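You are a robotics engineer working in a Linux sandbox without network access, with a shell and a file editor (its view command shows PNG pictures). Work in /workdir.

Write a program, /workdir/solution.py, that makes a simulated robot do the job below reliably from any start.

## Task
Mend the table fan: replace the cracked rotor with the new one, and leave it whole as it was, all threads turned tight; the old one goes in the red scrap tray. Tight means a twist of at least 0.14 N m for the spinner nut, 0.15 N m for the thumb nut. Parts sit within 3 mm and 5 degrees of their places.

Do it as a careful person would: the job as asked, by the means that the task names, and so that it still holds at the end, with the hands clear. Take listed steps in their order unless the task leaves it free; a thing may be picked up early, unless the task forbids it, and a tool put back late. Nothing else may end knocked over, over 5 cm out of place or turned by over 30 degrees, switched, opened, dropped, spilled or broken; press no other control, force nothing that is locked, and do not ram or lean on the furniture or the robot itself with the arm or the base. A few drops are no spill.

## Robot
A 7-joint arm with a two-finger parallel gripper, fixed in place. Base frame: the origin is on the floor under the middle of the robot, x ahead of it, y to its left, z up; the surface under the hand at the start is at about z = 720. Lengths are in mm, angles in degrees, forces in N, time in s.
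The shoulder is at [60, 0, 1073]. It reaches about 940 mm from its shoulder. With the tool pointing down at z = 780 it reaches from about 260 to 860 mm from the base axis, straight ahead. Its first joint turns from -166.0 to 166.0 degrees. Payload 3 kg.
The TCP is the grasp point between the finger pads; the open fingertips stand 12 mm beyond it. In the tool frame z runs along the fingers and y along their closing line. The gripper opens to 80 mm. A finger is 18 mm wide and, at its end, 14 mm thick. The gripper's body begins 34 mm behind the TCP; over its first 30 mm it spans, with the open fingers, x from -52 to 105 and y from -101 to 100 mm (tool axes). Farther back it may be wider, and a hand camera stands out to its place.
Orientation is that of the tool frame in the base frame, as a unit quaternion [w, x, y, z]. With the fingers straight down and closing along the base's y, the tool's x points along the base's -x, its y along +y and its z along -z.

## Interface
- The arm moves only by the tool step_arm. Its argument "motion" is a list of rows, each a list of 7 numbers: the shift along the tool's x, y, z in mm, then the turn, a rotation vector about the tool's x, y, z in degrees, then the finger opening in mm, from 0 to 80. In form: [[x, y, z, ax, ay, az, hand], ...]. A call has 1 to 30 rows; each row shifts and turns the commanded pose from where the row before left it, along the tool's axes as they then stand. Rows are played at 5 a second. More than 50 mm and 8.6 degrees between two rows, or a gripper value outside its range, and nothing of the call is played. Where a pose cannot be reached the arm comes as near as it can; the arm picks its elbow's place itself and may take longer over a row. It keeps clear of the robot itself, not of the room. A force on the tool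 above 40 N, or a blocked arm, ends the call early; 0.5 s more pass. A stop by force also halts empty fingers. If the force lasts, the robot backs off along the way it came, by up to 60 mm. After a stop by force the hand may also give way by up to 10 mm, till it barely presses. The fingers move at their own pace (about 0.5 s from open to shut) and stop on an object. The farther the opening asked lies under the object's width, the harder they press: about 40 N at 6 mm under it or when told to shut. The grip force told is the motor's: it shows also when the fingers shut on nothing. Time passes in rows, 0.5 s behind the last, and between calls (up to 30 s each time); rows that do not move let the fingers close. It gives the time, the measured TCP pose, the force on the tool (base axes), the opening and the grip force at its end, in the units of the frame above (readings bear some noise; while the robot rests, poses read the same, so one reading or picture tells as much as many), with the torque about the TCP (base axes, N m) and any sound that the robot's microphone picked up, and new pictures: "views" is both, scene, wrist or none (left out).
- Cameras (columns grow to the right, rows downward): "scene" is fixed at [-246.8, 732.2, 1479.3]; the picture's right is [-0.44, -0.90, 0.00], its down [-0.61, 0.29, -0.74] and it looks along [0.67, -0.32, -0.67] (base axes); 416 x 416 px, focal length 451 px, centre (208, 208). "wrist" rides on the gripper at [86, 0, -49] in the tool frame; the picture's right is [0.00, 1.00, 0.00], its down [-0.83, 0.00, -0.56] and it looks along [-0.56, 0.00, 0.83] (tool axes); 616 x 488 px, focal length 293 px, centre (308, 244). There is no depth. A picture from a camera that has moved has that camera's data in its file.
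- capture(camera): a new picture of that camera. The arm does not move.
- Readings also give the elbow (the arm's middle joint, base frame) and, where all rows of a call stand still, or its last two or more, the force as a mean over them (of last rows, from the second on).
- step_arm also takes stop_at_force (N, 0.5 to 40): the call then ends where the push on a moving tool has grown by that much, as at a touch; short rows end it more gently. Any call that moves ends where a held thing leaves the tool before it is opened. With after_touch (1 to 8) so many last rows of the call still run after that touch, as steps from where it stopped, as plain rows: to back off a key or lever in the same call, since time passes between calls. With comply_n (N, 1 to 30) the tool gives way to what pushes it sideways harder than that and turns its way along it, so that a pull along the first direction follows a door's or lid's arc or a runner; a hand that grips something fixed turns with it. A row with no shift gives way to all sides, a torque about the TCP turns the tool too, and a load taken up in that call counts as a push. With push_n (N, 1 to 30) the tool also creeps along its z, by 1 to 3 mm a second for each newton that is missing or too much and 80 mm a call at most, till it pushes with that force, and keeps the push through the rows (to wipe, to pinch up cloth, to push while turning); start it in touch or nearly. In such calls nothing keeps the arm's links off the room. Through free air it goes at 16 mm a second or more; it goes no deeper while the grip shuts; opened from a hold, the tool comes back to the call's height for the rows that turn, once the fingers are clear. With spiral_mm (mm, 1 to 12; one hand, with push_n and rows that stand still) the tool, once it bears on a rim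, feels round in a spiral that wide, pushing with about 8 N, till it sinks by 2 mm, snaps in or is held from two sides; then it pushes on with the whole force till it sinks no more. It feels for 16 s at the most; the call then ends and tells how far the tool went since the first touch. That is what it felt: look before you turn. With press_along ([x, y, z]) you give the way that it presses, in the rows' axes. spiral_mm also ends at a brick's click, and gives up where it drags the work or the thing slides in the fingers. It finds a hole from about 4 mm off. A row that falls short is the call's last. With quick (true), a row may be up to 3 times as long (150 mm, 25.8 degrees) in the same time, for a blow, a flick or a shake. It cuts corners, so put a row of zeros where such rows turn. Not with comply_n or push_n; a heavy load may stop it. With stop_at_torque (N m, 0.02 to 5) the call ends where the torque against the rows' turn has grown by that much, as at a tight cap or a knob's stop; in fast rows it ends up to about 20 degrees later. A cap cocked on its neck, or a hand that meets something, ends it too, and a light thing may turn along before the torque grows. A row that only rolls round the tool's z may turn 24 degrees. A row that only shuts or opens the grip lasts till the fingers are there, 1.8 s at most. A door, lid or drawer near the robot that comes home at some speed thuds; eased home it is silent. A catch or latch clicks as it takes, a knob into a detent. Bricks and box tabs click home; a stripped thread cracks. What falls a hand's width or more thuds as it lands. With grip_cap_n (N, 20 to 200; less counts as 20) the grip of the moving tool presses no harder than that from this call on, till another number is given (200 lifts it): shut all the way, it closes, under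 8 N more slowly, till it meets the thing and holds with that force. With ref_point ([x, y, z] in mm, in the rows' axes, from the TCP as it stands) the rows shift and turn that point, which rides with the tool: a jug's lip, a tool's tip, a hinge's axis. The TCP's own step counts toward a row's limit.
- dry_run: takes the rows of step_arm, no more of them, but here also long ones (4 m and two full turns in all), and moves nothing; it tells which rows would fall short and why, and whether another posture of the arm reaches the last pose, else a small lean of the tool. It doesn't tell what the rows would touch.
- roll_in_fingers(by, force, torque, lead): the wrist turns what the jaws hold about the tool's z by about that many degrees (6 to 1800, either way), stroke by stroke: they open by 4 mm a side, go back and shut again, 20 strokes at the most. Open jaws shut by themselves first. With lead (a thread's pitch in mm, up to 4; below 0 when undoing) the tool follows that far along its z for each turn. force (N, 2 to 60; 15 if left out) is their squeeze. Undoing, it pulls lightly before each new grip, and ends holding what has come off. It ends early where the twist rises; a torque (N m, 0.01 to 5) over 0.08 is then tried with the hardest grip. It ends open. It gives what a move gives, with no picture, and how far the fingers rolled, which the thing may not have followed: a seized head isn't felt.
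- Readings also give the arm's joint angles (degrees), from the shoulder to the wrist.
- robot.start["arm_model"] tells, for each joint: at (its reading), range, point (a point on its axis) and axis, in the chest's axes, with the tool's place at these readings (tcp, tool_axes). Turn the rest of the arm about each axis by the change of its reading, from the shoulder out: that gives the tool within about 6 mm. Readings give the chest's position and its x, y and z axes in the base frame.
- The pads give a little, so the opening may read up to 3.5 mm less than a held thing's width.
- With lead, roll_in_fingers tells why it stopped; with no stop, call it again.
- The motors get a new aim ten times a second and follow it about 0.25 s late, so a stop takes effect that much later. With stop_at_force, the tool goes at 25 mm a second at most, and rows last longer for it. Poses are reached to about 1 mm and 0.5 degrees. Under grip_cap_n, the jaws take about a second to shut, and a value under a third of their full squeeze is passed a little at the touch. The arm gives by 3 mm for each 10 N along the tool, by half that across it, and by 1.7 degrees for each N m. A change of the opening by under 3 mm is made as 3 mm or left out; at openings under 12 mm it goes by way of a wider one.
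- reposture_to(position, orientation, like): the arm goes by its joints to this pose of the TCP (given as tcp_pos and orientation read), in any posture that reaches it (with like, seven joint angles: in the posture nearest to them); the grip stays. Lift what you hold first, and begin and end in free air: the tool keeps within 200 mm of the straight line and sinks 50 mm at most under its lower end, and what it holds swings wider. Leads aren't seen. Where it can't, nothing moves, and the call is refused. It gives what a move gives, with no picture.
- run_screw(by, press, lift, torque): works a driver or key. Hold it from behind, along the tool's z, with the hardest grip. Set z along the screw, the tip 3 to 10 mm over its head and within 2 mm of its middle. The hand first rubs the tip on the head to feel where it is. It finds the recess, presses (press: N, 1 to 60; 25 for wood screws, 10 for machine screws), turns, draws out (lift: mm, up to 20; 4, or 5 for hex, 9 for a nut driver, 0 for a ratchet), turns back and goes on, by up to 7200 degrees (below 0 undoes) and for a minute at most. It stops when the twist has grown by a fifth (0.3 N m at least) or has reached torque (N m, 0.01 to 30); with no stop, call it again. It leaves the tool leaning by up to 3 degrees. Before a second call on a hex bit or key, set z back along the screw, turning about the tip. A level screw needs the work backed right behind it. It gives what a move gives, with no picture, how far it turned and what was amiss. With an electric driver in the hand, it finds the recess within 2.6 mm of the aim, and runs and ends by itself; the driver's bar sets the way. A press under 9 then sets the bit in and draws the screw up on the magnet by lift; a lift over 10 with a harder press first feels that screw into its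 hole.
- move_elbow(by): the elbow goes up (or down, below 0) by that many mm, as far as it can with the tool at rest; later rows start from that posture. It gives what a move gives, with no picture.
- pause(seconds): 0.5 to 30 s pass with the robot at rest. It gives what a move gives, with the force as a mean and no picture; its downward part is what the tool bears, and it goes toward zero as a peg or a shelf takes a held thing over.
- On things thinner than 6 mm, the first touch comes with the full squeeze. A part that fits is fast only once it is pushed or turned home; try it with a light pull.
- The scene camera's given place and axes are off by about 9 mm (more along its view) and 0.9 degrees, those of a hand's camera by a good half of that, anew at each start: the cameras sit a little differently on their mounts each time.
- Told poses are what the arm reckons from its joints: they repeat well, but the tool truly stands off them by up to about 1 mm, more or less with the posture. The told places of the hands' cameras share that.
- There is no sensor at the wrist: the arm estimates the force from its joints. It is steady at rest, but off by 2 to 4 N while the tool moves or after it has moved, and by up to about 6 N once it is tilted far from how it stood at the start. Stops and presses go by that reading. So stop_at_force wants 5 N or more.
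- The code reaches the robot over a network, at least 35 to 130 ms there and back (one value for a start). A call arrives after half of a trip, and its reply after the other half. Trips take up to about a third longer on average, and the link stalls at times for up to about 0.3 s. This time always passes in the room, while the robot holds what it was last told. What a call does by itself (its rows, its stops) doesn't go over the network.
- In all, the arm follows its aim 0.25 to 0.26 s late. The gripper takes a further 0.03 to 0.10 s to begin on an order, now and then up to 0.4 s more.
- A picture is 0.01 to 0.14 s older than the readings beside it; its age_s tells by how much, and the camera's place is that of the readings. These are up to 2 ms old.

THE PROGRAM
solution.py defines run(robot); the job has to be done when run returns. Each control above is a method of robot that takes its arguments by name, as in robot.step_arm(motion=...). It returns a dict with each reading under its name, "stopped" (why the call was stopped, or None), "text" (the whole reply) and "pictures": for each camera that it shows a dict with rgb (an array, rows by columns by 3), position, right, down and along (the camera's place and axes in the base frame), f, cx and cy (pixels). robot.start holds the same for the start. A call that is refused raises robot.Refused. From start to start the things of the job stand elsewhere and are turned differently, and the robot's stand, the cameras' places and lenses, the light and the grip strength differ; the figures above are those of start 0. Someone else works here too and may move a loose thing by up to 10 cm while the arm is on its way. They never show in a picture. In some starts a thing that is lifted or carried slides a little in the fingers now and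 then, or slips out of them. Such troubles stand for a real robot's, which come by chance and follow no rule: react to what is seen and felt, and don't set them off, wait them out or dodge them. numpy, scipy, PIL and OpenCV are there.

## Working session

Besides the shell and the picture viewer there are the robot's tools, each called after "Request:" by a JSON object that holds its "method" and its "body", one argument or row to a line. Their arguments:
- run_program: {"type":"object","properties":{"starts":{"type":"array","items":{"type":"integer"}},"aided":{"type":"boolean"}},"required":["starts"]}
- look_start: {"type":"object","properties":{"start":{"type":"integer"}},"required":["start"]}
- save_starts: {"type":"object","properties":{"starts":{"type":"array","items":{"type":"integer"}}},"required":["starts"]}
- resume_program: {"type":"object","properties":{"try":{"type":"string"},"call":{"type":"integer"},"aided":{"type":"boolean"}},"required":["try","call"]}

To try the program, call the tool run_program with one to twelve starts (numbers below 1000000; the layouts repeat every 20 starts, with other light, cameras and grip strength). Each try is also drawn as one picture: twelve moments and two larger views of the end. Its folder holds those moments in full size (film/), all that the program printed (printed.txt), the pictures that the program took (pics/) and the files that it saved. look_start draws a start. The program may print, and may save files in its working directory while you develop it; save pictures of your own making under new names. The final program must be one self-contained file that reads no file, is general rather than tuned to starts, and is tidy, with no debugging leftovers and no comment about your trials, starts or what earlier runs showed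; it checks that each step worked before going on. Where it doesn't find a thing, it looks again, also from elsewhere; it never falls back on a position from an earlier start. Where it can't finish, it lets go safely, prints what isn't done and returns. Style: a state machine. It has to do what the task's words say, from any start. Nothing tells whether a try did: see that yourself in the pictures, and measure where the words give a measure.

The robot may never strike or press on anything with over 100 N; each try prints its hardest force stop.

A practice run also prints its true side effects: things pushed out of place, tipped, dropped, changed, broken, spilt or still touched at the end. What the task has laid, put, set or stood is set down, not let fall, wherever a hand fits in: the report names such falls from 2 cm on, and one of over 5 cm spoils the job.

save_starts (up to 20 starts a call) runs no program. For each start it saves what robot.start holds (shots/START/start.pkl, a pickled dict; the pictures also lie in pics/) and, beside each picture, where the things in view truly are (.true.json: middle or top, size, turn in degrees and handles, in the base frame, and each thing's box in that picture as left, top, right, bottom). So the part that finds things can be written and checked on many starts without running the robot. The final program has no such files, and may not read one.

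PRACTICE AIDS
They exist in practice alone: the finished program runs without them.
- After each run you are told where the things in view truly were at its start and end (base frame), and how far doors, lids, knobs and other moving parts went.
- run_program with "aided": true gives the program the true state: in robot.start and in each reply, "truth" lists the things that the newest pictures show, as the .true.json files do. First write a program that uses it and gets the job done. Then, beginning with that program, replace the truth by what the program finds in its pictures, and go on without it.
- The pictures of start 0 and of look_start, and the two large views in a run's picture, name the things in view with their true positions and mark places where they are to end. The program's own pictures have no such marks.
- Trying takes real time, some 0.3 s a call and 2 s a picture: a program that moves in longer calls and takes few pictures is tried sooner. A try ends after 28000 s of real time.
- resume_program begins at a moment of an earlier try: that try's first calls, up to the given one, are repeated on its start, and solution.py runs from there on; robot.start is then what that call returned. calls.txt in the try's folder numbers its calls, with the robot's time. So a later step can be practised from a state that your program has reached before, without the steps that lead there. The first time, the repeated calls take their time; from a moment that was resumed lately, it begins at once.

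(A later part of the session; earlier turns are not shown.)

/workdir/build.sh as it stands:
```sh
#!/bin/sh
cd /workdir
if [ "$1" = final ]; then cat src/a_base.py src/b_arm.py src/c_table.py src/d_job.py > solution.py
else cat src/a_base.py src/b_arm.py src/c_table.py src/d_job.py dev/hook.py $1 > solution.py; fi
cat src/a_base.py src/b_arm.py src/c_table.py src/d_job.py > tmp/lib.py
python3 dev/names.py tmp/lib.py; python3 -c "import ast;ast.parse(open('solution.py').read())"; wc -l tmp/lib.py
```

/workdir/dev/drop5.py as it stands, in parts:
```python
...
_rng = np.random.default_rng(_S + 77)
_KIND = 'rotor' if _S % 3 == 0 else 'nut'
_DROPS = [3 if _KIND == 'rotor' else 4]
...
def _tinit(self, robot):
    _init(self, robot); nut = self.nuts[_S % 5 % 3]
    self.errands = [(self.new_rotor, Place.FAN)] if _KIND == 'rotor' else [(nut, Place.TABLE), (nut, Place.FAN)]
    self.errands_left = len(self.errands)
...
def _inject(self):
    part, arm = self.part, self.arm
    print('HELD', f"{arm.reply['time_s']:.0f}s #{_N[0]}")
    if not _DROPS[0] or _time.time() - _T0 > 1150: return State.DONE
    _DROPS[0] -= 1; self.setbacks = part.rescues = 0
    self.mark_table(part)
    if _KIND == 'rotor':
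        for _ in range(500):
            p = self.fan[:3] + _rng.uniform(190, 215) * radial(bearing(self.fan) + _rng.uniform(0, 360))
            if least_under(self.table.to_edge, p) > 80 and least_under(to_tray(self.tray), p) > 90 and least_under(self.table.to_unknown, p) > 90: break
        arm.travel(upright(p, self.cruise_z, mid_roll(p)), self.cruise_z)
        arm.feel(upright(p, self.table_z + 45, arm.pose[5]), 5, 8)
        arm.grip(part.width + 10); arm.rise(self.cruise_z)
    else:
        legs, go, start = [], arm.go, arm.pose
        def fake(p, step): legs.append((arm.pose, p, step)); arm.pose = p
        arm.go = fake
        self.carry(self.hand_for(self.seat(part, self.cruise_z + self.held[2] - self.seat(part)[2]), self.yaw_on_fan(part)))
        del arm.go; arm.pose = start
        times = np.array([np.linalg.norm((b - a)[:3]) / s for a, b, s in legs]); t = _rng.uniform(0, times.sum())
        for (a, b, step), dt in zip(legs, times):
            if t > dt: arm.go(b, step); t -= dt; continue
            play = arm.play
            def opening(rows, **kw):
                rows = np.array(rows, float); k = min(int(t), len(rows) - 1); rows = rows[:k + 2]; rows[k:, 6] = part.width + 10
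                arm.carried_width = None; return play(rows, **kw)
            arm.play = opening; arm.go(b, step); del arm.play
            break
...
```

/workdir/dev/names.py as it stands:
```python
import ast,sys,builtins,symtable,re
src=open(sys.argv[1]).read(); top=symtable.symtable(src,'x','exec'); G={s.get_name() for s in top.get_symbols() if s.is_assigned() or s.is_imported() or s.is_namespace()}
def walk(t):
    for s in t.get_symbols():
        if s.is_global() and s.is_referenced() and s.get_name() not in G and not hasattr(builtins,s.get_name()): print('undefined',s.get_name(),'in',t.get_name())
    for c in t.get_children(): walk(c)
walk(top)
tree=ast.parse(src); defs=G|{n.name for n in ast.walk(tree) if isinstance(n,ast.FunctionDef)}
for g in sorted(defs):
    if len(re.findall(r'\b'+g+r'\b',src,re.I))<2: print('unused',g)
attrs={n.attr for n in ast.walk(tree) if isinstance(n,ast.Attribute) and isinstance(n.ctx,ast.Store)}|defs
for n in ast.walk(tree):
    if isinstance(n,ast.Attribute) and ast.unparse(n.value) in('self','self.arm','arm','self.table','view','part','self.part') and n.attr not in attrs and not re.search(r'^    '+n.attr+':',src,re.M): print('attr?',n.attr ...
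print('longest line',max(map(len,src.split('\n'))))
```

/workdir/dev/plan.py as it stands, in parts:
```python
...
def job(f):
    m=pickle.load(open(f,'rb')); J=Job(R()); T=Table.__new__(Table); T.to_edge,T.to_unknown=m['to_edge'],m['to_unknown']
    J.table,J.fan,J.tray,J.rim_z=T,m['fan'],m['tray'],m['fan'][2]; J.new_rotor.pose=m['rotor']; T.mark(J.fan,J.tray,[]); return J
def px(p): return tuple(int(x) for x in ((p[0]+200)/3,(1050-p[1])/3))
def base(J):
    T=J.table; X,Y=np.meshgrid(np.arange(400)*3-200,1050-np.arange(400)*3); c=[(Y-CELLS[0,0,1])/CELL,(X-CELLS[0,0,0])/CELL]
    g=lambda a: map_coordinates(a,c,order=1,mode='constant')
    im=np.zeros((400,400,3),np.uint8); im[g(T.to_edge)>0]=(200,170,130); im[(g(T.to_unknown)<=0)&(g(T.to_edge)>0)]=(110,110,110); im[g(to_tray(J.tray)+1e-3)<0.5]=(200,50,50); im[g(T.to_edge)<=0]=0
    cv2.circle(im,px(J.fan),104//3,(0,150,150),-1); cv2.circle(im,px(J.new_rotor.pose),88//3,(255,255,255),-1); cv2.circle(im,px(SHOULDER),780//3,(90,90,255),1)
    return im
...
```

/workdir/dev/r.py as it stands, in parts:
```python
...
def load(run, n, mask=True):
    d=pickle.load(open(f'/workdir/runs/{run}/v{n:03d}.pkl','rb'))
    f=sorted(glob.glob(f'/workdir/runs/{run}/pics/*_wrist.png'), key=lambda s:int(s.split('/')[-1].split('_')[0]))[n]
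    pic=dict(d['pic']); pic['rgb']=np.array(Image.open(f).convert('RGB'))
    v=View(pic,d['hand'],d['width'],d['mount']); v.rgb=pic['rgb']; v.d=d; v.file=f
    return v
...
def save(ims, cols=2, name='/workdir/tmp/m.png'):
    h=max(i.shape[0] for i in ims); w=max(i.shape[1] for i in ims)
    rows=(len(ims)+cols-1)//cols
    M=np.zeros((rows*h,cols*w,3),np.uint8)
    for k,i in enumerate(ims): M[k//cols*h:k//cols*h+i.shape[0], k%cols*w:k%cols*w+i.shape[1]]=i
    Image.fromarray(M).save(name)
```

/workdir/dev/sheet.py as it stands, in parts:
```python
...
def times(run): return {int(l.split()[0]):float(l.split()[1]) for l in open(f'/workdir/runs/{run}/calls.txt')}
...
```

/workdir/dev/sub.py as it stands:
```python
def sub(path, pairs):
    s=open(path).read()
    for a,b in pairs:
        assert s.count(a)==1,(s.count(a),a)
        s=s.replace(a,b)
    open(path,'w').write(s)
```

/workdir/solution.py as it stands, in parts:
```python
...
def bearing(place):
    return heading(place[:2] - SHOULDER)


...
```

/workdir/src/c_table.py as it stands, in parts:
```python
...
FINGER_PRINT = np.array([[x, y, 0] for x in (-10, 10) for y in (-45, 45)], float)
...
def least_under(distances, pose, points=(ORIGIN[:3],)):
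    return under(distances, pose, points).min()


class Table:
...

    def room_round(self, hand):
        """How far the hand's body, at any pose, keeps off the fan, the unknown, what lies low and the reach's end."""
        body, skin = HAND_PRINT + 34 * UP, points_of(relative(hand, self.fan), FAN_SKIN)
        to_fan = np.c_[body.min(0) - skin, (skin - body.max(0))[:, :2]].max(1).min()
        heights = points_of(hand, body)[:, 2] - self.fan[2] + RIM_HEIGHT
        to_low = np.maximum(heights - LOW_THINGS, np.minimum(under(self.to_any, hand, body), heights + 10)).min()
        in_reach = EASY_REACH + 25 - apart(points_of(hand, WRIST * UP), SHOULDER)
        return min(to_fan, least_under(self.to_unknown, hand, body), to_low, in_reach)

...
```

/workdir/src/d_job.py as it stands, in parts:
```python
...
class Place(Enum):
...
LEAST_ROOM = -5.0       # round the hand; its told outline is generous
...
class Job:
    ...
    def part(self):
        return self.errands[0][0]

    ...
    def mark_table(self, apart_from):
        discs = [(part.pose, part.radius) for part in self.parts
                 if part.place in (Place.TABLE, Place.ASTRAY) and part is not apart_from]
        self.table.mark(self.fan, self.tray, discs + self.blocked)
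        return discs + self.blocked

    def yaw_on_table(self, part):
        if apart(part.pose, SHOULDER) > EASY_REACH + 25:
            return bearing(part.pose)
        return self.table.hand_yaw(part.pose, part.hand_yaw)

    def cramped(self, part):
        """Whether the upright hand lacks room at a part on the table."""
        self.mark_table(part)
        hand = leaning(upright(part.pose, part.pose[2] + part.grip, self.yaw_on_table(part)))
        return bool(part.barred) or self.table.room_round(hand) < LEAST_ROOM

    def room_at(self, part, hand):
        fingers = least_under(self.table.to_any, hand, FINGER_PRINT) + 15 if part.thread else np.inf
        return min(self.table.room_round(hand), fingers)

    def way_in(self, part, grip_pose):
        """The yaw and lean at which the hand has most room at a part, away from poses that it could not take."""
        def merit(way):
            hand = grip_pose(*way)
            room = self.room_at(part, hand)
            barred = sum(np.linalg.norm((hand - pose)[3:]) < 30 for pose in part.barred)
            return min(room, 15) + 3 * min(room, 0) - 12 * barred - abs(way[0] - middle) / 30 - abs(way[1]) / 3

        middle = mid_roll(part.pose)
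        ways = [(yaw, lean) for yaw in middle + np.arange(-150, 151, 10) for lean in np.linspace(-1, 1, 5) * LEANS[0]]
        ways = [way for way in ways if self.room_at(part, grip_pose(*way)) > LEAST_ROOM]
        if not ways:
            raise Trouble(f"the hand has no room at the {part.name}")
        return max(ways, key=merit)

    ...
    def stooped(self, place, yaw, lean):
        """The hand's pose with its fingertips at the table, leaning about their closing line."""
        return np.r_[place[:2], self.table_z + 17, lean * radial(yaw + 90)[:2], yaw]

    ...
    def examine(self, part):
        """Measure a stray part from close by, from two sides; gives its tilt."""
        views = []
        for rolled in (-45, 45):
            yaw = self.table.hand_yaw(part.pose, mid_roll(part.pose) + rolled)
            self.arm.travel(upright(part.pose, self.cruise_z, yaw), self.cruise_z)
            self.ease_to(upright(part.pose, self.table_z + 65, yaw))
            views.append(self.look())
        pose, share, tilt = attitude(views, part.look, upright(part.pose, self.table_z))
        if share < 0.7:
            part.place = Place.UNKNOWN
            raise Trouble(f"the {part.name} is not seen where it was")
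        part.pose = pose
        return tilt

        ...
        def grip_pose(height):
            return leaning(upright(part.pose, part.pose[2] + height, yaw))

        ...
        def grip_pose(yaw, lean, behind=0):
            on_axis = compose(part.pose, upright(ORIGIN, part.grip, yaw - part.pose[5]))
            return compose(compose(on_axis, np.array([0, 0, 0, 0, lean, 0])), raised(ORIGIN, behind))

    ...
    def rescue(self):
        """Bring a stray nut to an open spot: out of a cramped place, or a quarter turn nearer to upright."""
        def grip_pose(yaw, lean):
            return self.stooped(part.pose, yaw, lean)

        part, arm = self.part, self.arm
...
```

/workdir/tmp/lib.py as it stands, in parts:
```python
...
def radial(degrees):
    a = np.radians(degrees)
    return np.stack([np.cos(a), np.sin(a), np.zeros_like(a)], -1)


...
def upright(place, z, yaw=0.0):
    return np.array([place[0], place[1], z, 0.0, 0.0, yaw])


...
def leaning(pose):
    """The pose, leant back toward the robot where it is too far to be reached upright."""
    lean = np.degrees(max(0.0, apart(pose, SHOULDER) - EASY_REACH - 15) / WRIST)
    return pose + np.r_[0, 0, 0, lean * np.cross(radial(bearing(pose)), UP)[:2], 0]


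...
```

```bash
cd /workdir; grep -n "attitude\|LOOK\|!!" runs/028_start4/log.txt | tail -22 | cut -c1-170; grep -n "STOP\|LOOK" runs/028_start8/log.txt | sed -n '30,48p' | cut -c1-190;  grep -n "LOOK" runs/028_start7/log.txt | tail -4 | cut -c1-100;  grep -n "LOOK" runs/028_start5/log.txt | tail -4 | cut -c1-100
```

```text
312:      attitude [590.2 294.8 720.1   0.0   0.0 -25.7] 0.45 90
313:      attitude [609.3 331.0 720.1   0.0   0.0 147.8] 0.38 90
314:      attitude [634.0 398.3 720.1   0.0   0.0  78.7] 0.61 60
315:      attitude [629.6 365.0 720.1   0.0   0.0 154.6] 0.50 90
317:  #164 358s LOOK62 [ 627.8  425.9 1019.6   -0.1    0.2   37.1] F [ 0.2 -0.2 -0.9] Tz0.01 w59.6 ff0.1 T(636 397 b720 y2 t180) 
318:      attitude [644.1 392.8 720.1   0.0   0.0  51.6] 0.50 60
319:      attitude [597.5 298.2 720.1   0.0   0.0   0.0] 0.46 180
320:      attitude [621.4 350.6 720.1   0.0   0.0 150.1] 0.61 90
321:      attitude [612.7 335.5 720.1   0.0   0.0 148.8] 0.59 90
322:      attitude [606.9 320.8 720.1   0.0   0.0 313.3] 0.50 90
324:  #166 366s LOOK63 [ 633.2  286.8 1020.5    0.1   -0.2   26.7] F [-0.3  0.5 -1.1] Tz-0.01 w59.6 ff0.2 T(636 397 b720 y2 t180) 
325:      attitude [636.2 397.5 720.1   0.0   0.0   0.0] 0.94 180
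327:  #168 369s LOOK64 [ 563.4  451.5 1019.7   -0.3    0.1   41.5] F [ 0.7  0.1 -1.2] Tz0.08 w59.6 ff0.0 T(636 397 b720 y2 t180) 
329:  #170 371s LOOK65 [ 662.0  309.9 1019.9    0.3    0.1   27.4] F [-0.1 -0.3 -1.8] Tz-0.07 w59.6 ff0.0 T(636 397 b720 y2 t180) 
331:  #172 373s LOOK66 [ 610.9  380.1 1020.1   -0.1   -0.1   34.8] F [-0.2 -0.5 -0.8] Tz-0.07 w59.6 ff0.1 T(636 397 b720 y2 t180) 
332:      attitude [636.3 397.6 720.2   0.0   0.0   0.0] 0.71 180
333:      attitude [636.4 397.5 720.2   0.0   0.0   0.0] 0.97 180
334:      attitude [635.0 396.7 720.1   0.0   0.0   0.0] 0.93 0
339:  #175 386s LOOK67 [636.1 398.2 784.1   0.0   0.1 149.4] F [ 0.9  0.5 -1.0] Tz-0.04 w38.5 ff0.1 T(636 397 b720 y2 t180) 
342:  #178 394s LOOK68 [636.9 397.8 783.9   0.2  -0.1 149.9] F [ 0.2 -0.5 -0.2] Tz-0.02 w38.5 ff0.1 T(636 397 b720 y2 t180) 
343:      attitude [637.0 401.3 720.1   0.0   0.0  -4.6] 0.24 60
344:!! rescue: Trouble the thumb nut is not seen where it was
166:  #78 188s LOOK29 [210.1 525.7 790.5  -0.1  -0.2  19.2] F [-2.7 -1.3 -0.1] Tz-0.04 w38.9 ff0.1 T(210 526 b720 y-3 t0) 
169:  #80 192s LOOK30 [210.4 525.4 736.6  -0.0   0.1  18.9] F [-1.0 -1.8  1.2] Tz0.14 w38.9 ff0.0 T(210 526 b720 y-3 t0) 
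173:  #82 194s LOOK31 [210.4 525.4 736.7  -0.0   0.1  18.9] F [-1.1 -1.9  1.2] Tz0.14 w20.9 ff43.6 T(210 525 b720 y-3 t0) 
176:  #84 196s LOOK32 [210.1 525.6 795.2  -0.0   0.1  18.9] F [-1.6  0.3 -0.2] Tz-0.1 w20.9 ff43.9 T(209 526 b778 y-3 t0) 
182:  #87 198s LOOK33 [213.6 524.9 849.3   0.1   0.0  22.8] F [-2.9  0.0  0.5] Tz-0.11 w30.6 ff0.0 T(241 554 b720 y-90 t180) 
191:  #93 206s LOOK34 [ 205.6  495.6 1020.0    0.2    0.3   73.7] F [-1.1 -0.4 -0.9] Tz0.0 w59.8 ff0.1 T(241 554 b720 y-90 t180) 
194:  #95 208s LOOK35 [ 151.2  552.0 1019.8   -0.2   -0.3   80.3] F [-0.2  0.1  0.2] Tz-0.02 w59.8 ff0.1 T(241 554 b720 y-90 t180) 
196:  #97 210s LOOK36 [ 314.0  499.1 1020.4   -0.1    0.1   62.9] F [-1.1 -1.4 -0.4] Tz0.02 w59.8 ff0.1 T(241 554 b720 y-90 t180) 
198:  #99 214s LOOK37 [ 232.0  524.7 1020.8   -0.1    0.1   72.0] F [-1.6 -1.1  0.2] Tz-0.03 w59.8 ff0.1 T(241 554 b720 y-90 t180) 
205:  #101 223s 28rf [240.5 554.7 817.2   0.2  -0.8  76.6] F [-2.4 -0.1  1.3] Tz-0.25 w38.9 ff0.0 T(241 554 b720 y-90 t180) STOP stopped in row 24: the force on the tool changed by as much a
231:  #122 273s LOOK38 [ 690.9   47.8 1020.7   -0.1   -0.0    4.2] F [-1.8  0.3  0.0] Tz0.17 w60.1 ff0.1 T(714 52 b720 y-146 t180) 
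234:  #124 276s LOOK39 [ 676.0  134.0 1020.7    0.0    0.0   12.3] F [-2.9 -1.1  0.1] Tz0.06 w60.1 ff0.1 T(714 52 b720 y-146 t180) 
236:  #126 278s LOOK40 [ 690.2  -37.4 1020.4    0.2   -0.0   -3.3] F [-0.8 -0.8  0.2] Tz-0.03 w60.1 ff0.0 T(714 52 b720 y-146 t180) 
238:  #128 280s LOOK41 [ 682.8   48.6 1019.6   -0.1   -0.0    4.6] F [-2.0 -1.2  0.1] Tz0.14 w60.1 ff0.2 T(714 52 b720 y-146 t180) 
246:  #131 292s LOOK42 [712.4  51.2 784.7  -0.1   0.1   4.1] F [-1.0 -0.8  0.8] Tz0.18 w39.2 ff0.0 T(714 52 b720 y-146 t180) 
250:  #135 304s LOOK43 [712.8  51.7 784.7   0.2   0.1  94.6] F [-0.3 -0.3  1.1] Tz0.17 w39.2 ff0.1 T(714 52 b720 y-146 t180) 
275:  #158 361s LOOK44 [ 690.0   47.6 1021.3    0.1    0.0    4.4] F [-2.3  0.3  0.5] Tz0.09 w59.8 ff0.1 T(719 41 b716 y4 t90) 
278:  #160 364s LOOK45 [ 684.2  123.7 1020.1    0.2   -0.1   11.1] F [-1.7 -0.8  0.1] Tz0.0 w59.8 ff0.0 T(719 41 b716 y4 t90) 
280:  #162 366s LOOK46 [ 693.9  -47.5 1022.0   -0.2    0.1   -3.9] F [-2.2 -0.9  0.1] Tz-0.07 w59.8 ff0.1 T(719 41 b716 y4 t90) 
185:  #92 201s LOOK34 [ 346.2  572.3 1020.2    0.2   -0.1   63.6] F [ 0.2 -0.9 -0.8] Tz0.05 w59.7 ff
188:  #94 205s LOOK35 [ 245.9  548.8 1020.5   -0.0   -0.2   70.9] F [ 0.5 -0.9  2.4] Tz-0.05 w59.7 f
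191:  #97 210s LOOK36 [ 399.4  469.3 1020.5    0.0    0.0   54.0] F [ 0.1 -0.2 -1.0] Tz0.1 w59.7 ff0
193:  #99 213s LOOK37 [ 322.3  508.6 1020.1    0.1    0.1   62.7] F [1.1 1.3 1.4] Tz-0.02 w59.7 ff0.
200:  #96 227s LOOK35 [ 287.2  446.3 1021.1    0.1    0.1   62.8] F [1.1 2.9 0.5] Tz0.19 w60.0 ff0.0
203:  #98 230s LOOK36 [ 177.4  507.0 1020.2   -0.3    0.4   77.0] F [ 0.9 -0.3  0.4] Tz0.14 w60.0 ff
205:  #100 232s LOOK37 [ 336.0  441.6 1020.7    0.1   -0.2   58.2] F [0.7 1.0 0.5] Tz0.15 w60.0 ff0.
207:  #102 234s LOOK38 [ 256.5  474.6 1020.8    0.2   -0.0   67.2] F [1.4 1.9 0.6] Tz0.15 w60.0 ff0.
```

```bash
cd /workdir && python3 - <<'EOF'
import sys; sys.path.insert(0,'/workdir/dev')
from r import *
ims=[load(r,n).rgb for r,n in (('028_start4',66),('028_start4',67),('028_start8',37),('028_start7',35),('028_start5',36),('028_start8',32))]
save(ims,3)
EOF
sed -n 199,230p runs/028_start8/log.txt | cut -c1-200
```

```text
      attitude [241.4 553.6 720.6   0.0   0.0   0.0] 1.00 180
      attitude [241.9 553.4 720.5   0.0   0.0   0.0] 0.97 180
      attitude [241.5 553.6 720.6   0.0   0.0   0.0] 1.00 180
CHOOSE #99 rt569 thumb nut ASTRAY > FAN
RESCUE #99 rt569 thumb nut ASTRAY > FAN
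  #100 218s 3r [241.1 554.3 924.9   0.3   0.1  76.9] F [-1.2 -0.6  1.1] Tz-0.04 w38.9 ff0.0 T(241 554 b720 y-90 t180) 
  #101 223s 28rf [240.5 554.7 817.2   0.2  -0.8  76.6] F [-2.4 -0.1  1.3] Tz-0.25 w38.9 ff0.0 T(241 554 b720 y-90 t180) STOP stopped in row 24: the force on the tool changed by as much as was asked; t
!! rescue: Trouble the hand is stopped on its way to the thumb nut
BACK_OFF #101 rt585 thumb nut ASTRAY > FAN
  #102 224s 1r [240.6 554.3 817.5  -0.1  -0.6  76.6] F [-6.3 -0.6  2.3] Tz-0.13 w28.8 ff0.1 T(241 554 b720 y-90 t180) 
  #103 226s 5rf [242.0 554.1 842.1   0.0   0.0  76.6] F [-0.5 -1.1 -0.7] Tz-0.1 w28.8 ff0.2 T(241 554 b720 y-90 t180) 
  #104 227s 2r [241.1 553.5 924.1  -0.0  -0.2  76.7] F [-1.3 -0.4 -0.2] Tz0.03 w28.8 ff0.0 T(241 554 b720 y-90 t180) 
CHOOSE #104 rt597 thumb nut ASTRAY > FAN
RESCUE #104 rt597 thumb nut ASTRAY > FAN
  #105 230s 14r [240.9 553.6 924.2   0.1   0.1 -33.2] F [-0.6  0.7 -2.1] Tz0.03 w38.9 ff0.0 T(241 554 b720 y-90 t180) 
  #106 234s 16rf [242.2 552.8 847.9   0.1   0.1 -33.1] F [-1.4  0.2  0.2] Tz0.28 w38.9 ff0.2 T(241 554 b720 y-90 t180) 
  #107 239s 21rf [242.1 553.3 743.0  -0.3   0.2 -33.0] F [-2.2 -1.0  0.0] Tz0.16 w38.9 ff0.0 T(241 554 b720 y-90 t180) 
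  #108 240s 4rf [241.9 553.0 736.9   0.1  -0.4 -33.1] F [-1.7 -1.7  1.1] Tz0.01 w38.9 ff0.0 T(241 554 b720 y-90 t180) 
  #109 241s 1r [242.0 553.0 737.4   0.1  -0.4 -33.0] F [-1.1 -1.8  2.5] Tz0.01 w21.2 ff44.0 T(240 553 b720 y-92 t179) 
  #110 246s 22rf [241.4 552.5 846.9   0.1  -0.4 -33.0] F [-2.4  0.9 -0.7] Tz-0.17 w21.2 ff44.4 T(240 553 b829 y-92 t179) 
  #111 247s 2r [241.9 552.6 924.7  -0.3   0.2 -33.1] F [-1.1 -0.9 -0.5] Tz0.06 w21.2 ff43.6 T(240 553 b908 y-92 t179) 
  #112 251s 16r [718.1  48.2 923.9   0.2  -0.1 -86.1] F [-1.3 -0.6  0.1] Tz0.07 w21.2 ff43.8 T(718 50 b906 y-145 t179) 
  #113 252s 1r [719.1  49.8 924.8   0.1  -0.1 -85.5] F [-2.3 -2.1  0.1] Tz0.02 w21.2 ff44.2 T(719 52 b907 y-145 t179) 
  #114 255s 16rf [721.3  50.0 847.6   0.1  -0.1 -85.5] F [-3.0  0.2 -0.2] Tz0.21 w21.2 ff44.2 T(721 52 b830 y-145 t179) 
  #115 260s 21rf [719.1  49.7 742.4   0.1  -0.1 -85.5] F [-1.3 -0.4  1.0] Tz0.09 w21.2 ff43.8 T(718 52 b725 y-145 t179) 
  #116 261s 4rf [719.9  50.7 738.4  -0.3  -0.0 -86.1] F [-1.3 -0.7 -1.2] Tz0.02 w21.2 ff44.6 T(719 53 b721 y-145 t179) 
  #117 262s 1r [719.8  50.6 737.9  -0.3  -0.0 -86.1] F [-0.5 -1.0  0.7] Tz0.05 w33.1 ff0.0 T(714 52 b720 y-146 t180) 
  #118 267s 22rf [719.8  50.6 848.4  -0.3  -0.0 -86.1] F [-0.9 -0.8 -0.2] Tz-0.07 w33.1 ff0.0 T(714 52 b720 y-146 t180) 
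  #119 268s 2r [719.7  50.5 924.7   0.1   0.1 -86.1] F [-0.4 -0.9 -1.2] Tz-0.07 w33.1 ff0.0 T(714 52 b720 y-146 t180) 
SEARCH #119 rt700 thumb nut UNKNOWN > FAN
  #120 270s 3r [ 719.8   50.3 1020.6    0.1    0.1  -86.1] F [-1.7 -0.7  0.3] Tz-0.08 w60.1 ff0.1 T(714 52 b720 y-146 t180) 
  #121 272s 12r [ 690.8   47.8 1020.6   -0.1   -0.0    4.5] F [-1.9  0.4  0.0] Tz0.17 w60.1 ff0.1 T(714 52 b720 y-146 t180) 
```

View /workdir/tmp/m.png

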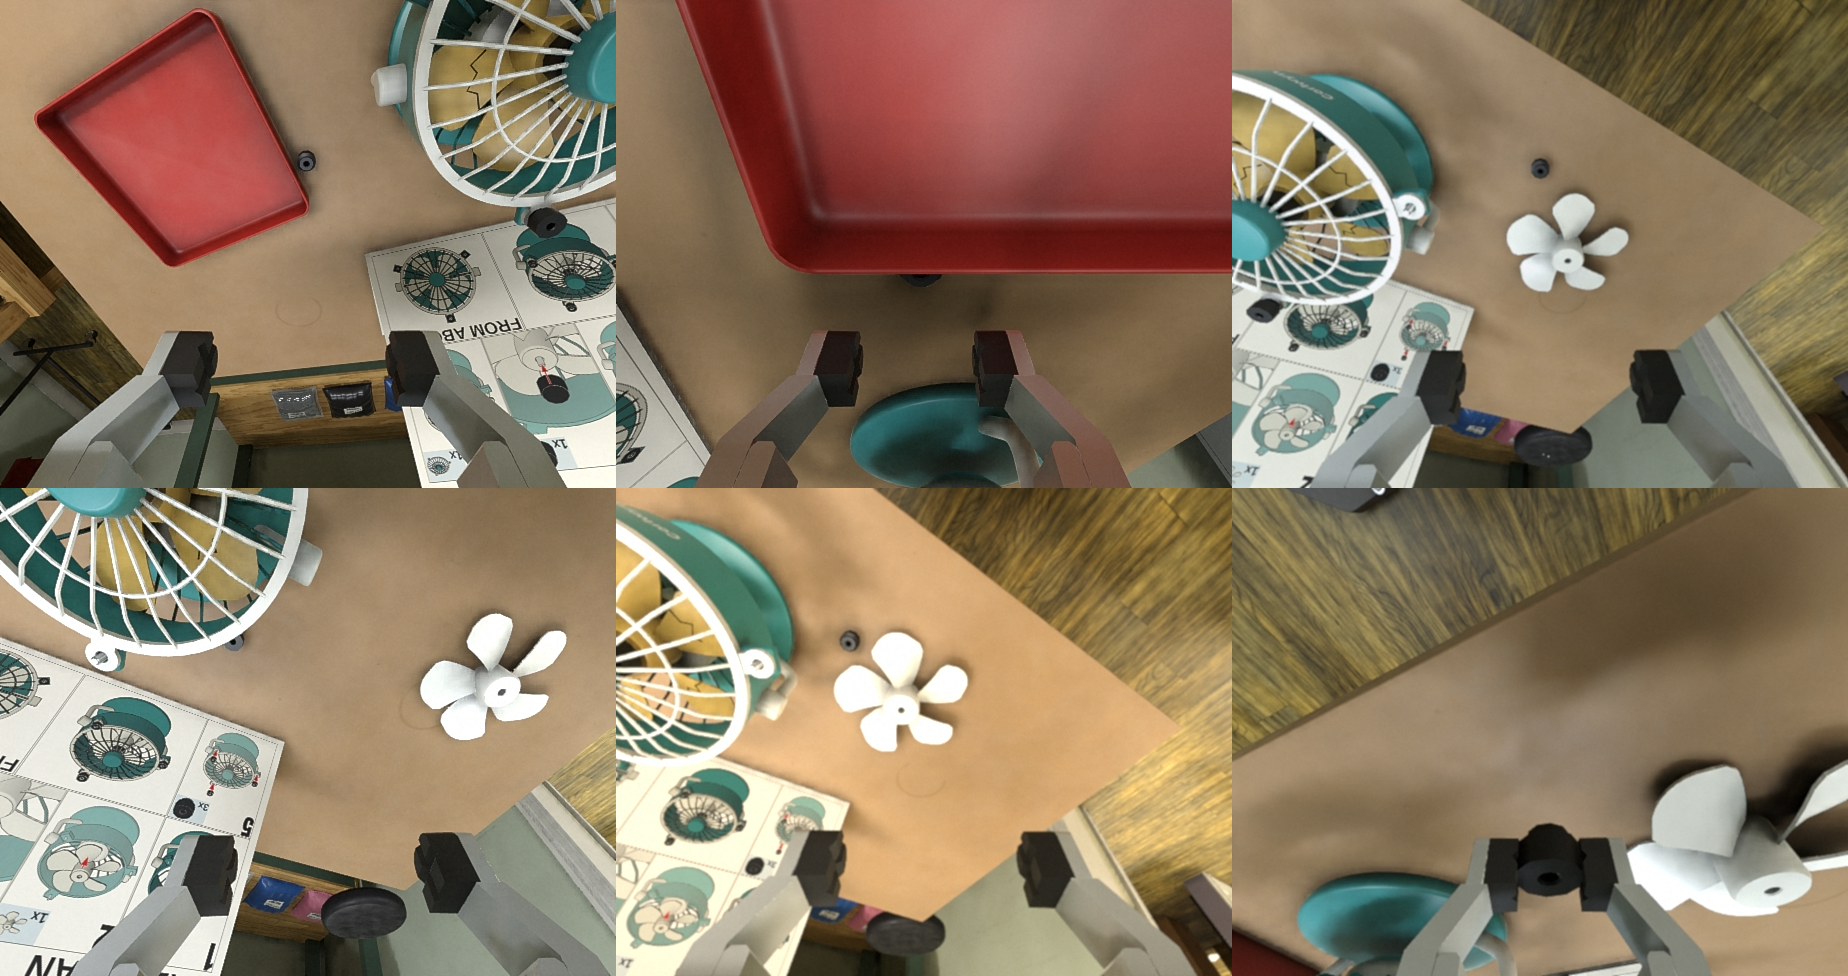

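```bash
cd /workdir && cp -r src src_028 && python3 - <<'EOF'
import sys; sys.path.insert(0,'dev')
from sub import sub
sub('src/c_table.py', [('''    def room_round(self, hand):
        """How far the hand's body, at any pose, keeps off the fan, the unknown, what lies low and the reach's end."""
''','''    def room_round(self, hand, play=0.0):
        """How far the hand's body, at any pose, keeps off the fan, the unknown, what lies low and the reach's end.

        play is granted toward the fan and the low things, whose outlines are drawn wide.
        """
'''),
('''        return min(to_fan, least_under(self.to_unknown, hand, body), to_low, in_reach)''',
 '''        return min(to_fan + play, to_low + play, least_under(self.to_unknown, hand, body), in_reach)''')])
sub('src/d_job.py', [('''        """Whether the upright hand lacks room at a part on the table."""
        self.mark_table(part)
        hand = leaning(upright(part.pose, part.pose[2] + part.grip, self.yaw_on_table(part)))
        return bool(part.barred) or self.table.room_round(hand) < LEAST_ROOM

    def room_at(self, part, hand):
        fingers = least_under(self.table.to_any, hand, FINGER_PRINT) + 15 if part.thread else np.inf
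        return min(self.table.room_round(hand), fingers)
''','''        """Whether the upright hand lacks room at a part on the table, or the camera a clear sight of a small one."""
        self.mark_table(part)
        hand = leaning(upright(part.pose, part.pose[2] + part.grip, self.yaw_on_table(part)))
        hidden = part.thread and least_under(self.table.to_any, part.pose) < 25
        return bool(part.barred or hidden) or self.table.room_round(hand) < LEAST_ROOM

    def room_at(self, part, hand, play=0.0):
        fingers = least_under(self.table.to_any, hand, FINGER_PRINT) + 15 if part.thread else np.inf
        return min(self.table.room_round(hand, play), fingers + play)
'''),
('''        ways = [way for way in ways if self.room_at(part, grip_pose(*way)) > LEAST_ROOM]''',
 '''        ways = [way for way in ways if self.room_at(part, grip_pose(*way), play=18) > LEAST_ROOM]'''),
('''        if share < 0.7:
            part.place = Place.UNKNOWN
''','''        if share < 0.7:
            part.place = Place.UNKNOWN
            part.barred.append(self.arm.pose)
'''),
('''        def grip_pose(yaw, lean):
            return self.stooped(part.pose, yaw, lean)
''','''        def grip_pose(yaw, lean):
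            return self.stooped(part.pose[:3] + lean / 5 * radial(yaw), yaw, lean)
''')])
EOF
./build.sh final
cat > dev/c4.py <<'EOF'
"""Where a stray nut / moved rotor can be reached."""
import sys; sys.path.insert(0,'/workdir/dev')
from plan import *
ims=[]
cases={402:(535,755),404:(636,397),405:(268,502),407:(335,536)}
for s in (402,404,405,407):
    J=job(f'/workdir/tmp/map_021_start{s}.pkl'); im=base(J); part=J.nuts[0]; J.errands=[(part,Place.TABLE)]
    def gp(yaw,lean): return J.stooped(part.pose[:3]+lean/5*radial(yaw),yaw,lean)
    def test(p):
        part.pose=upright(p,J.table_z)
        if not J.cramped(part): return 'free',None,None
        try: w=J.way_in(part,gp); return 'way',np.round(w),J.room_at(part,gp(*w))
        except Trouble: return 'none',None,None
    print(s,test(np.array(cases[s],float)))
    for r in (122,135,155,185,230):
        for a in range(0,360,20):
            p=J.fan[:3]+r*radial(float(a))
            k,w,room=test(p)
            cv2.circle(im,px(p),2,{'free':(0,200,0),'none':(0,0,0),'way':(0,0,255) if room is not None and room>-5 else (255,128,0)}[k],-1)
    c=px(J.fan); ims.append(cv2.resize(np.pad(im,((100,100),(100,100),(0,0)))[c[1]-20:c[1]+220,c[0]-20:c[0]+220],None,fx=2,fy=2,interpolation=0))
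Image.fromarray(np.hstack(ims)).save('/workdir/tmp/m.png')
EOF
time python3 dev/c4.py
```

```text
longest line 120
1794 tmp/lib.py
402 ('none', None, None)
404 ('way', array([130.,  -0.]), np.float64(9.0))
405 ('way', array([-18., -14.]), np.float64(-17.41174434458128))
407 ('none', None, None)
real	0m36.610s
user	0m36.290s
sys	0m0.476s
```

View /workdir/tmp/m.png

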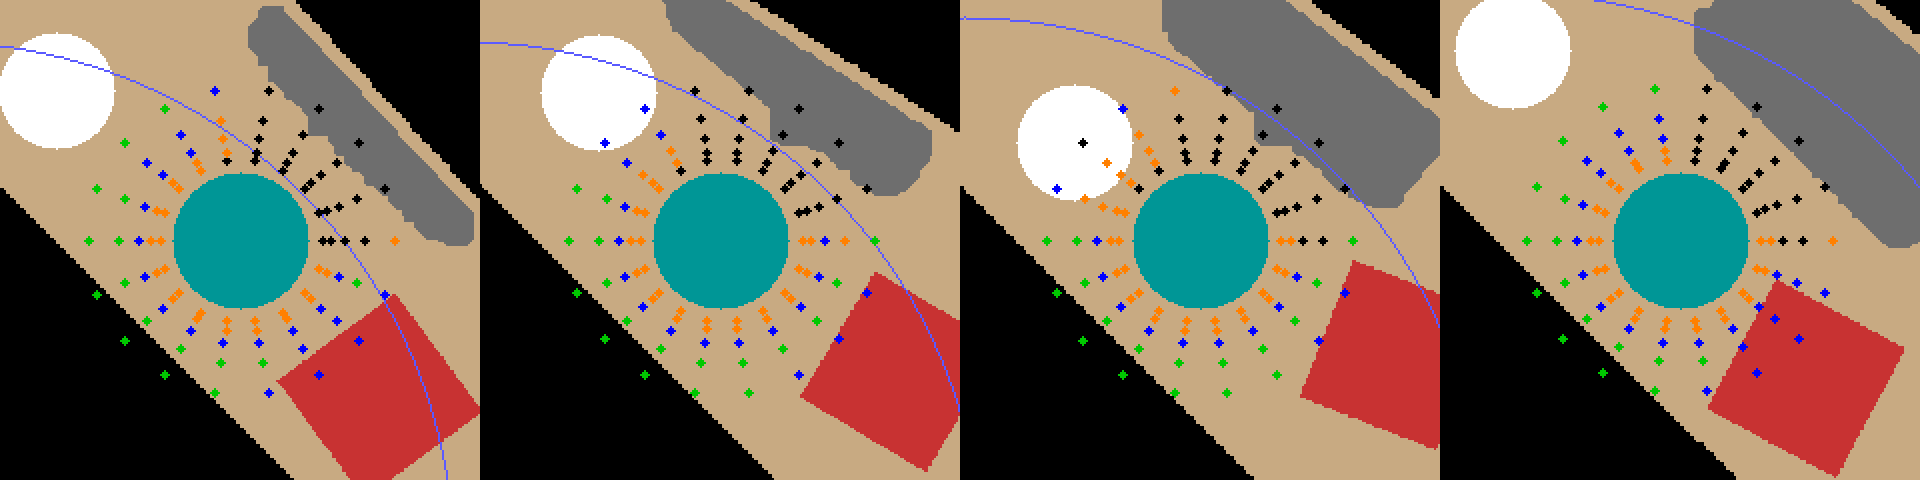

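```bash
cd /workdir && python3 - <<'EOF'
import sys; sys.path.insert(0,'dev')
from sub import sub
sub('dev/drop5.py', [("p = self.fan[:3] + _rng.uniform(190, 215) * radial(bearing(self.fan) + _rng.uniform(0, 360))",
 "p = upright(self.fan[:3] + _rng.uniform(190, 215) * radial(bearing(self.fan) + _rng.uniform(0, 360)), 0)"),
 ("_KIND = 'rotor' if _S % 3 == 0 else 'nut'", "_KIND = 'rotor' if _S % 2 == 0 else 'nut'"),
 ("nut = self.nuts[_S % 5 % 3]", "nut = self.nuts[_S // 2 % 2]"),
 ("t = _rng.uniform(0, times.sum())", "t = times.sum() - _rng.uniform(0.1, 4)"),
 ("> 1150", "> 1000"), ("> 1500", "> 1400")])
EOF
./build.sh dev/drop5.py; python3 dev/names.py solution.py
```

```text
longest line 120
1794 tmp/lib.py
longest line 313
```

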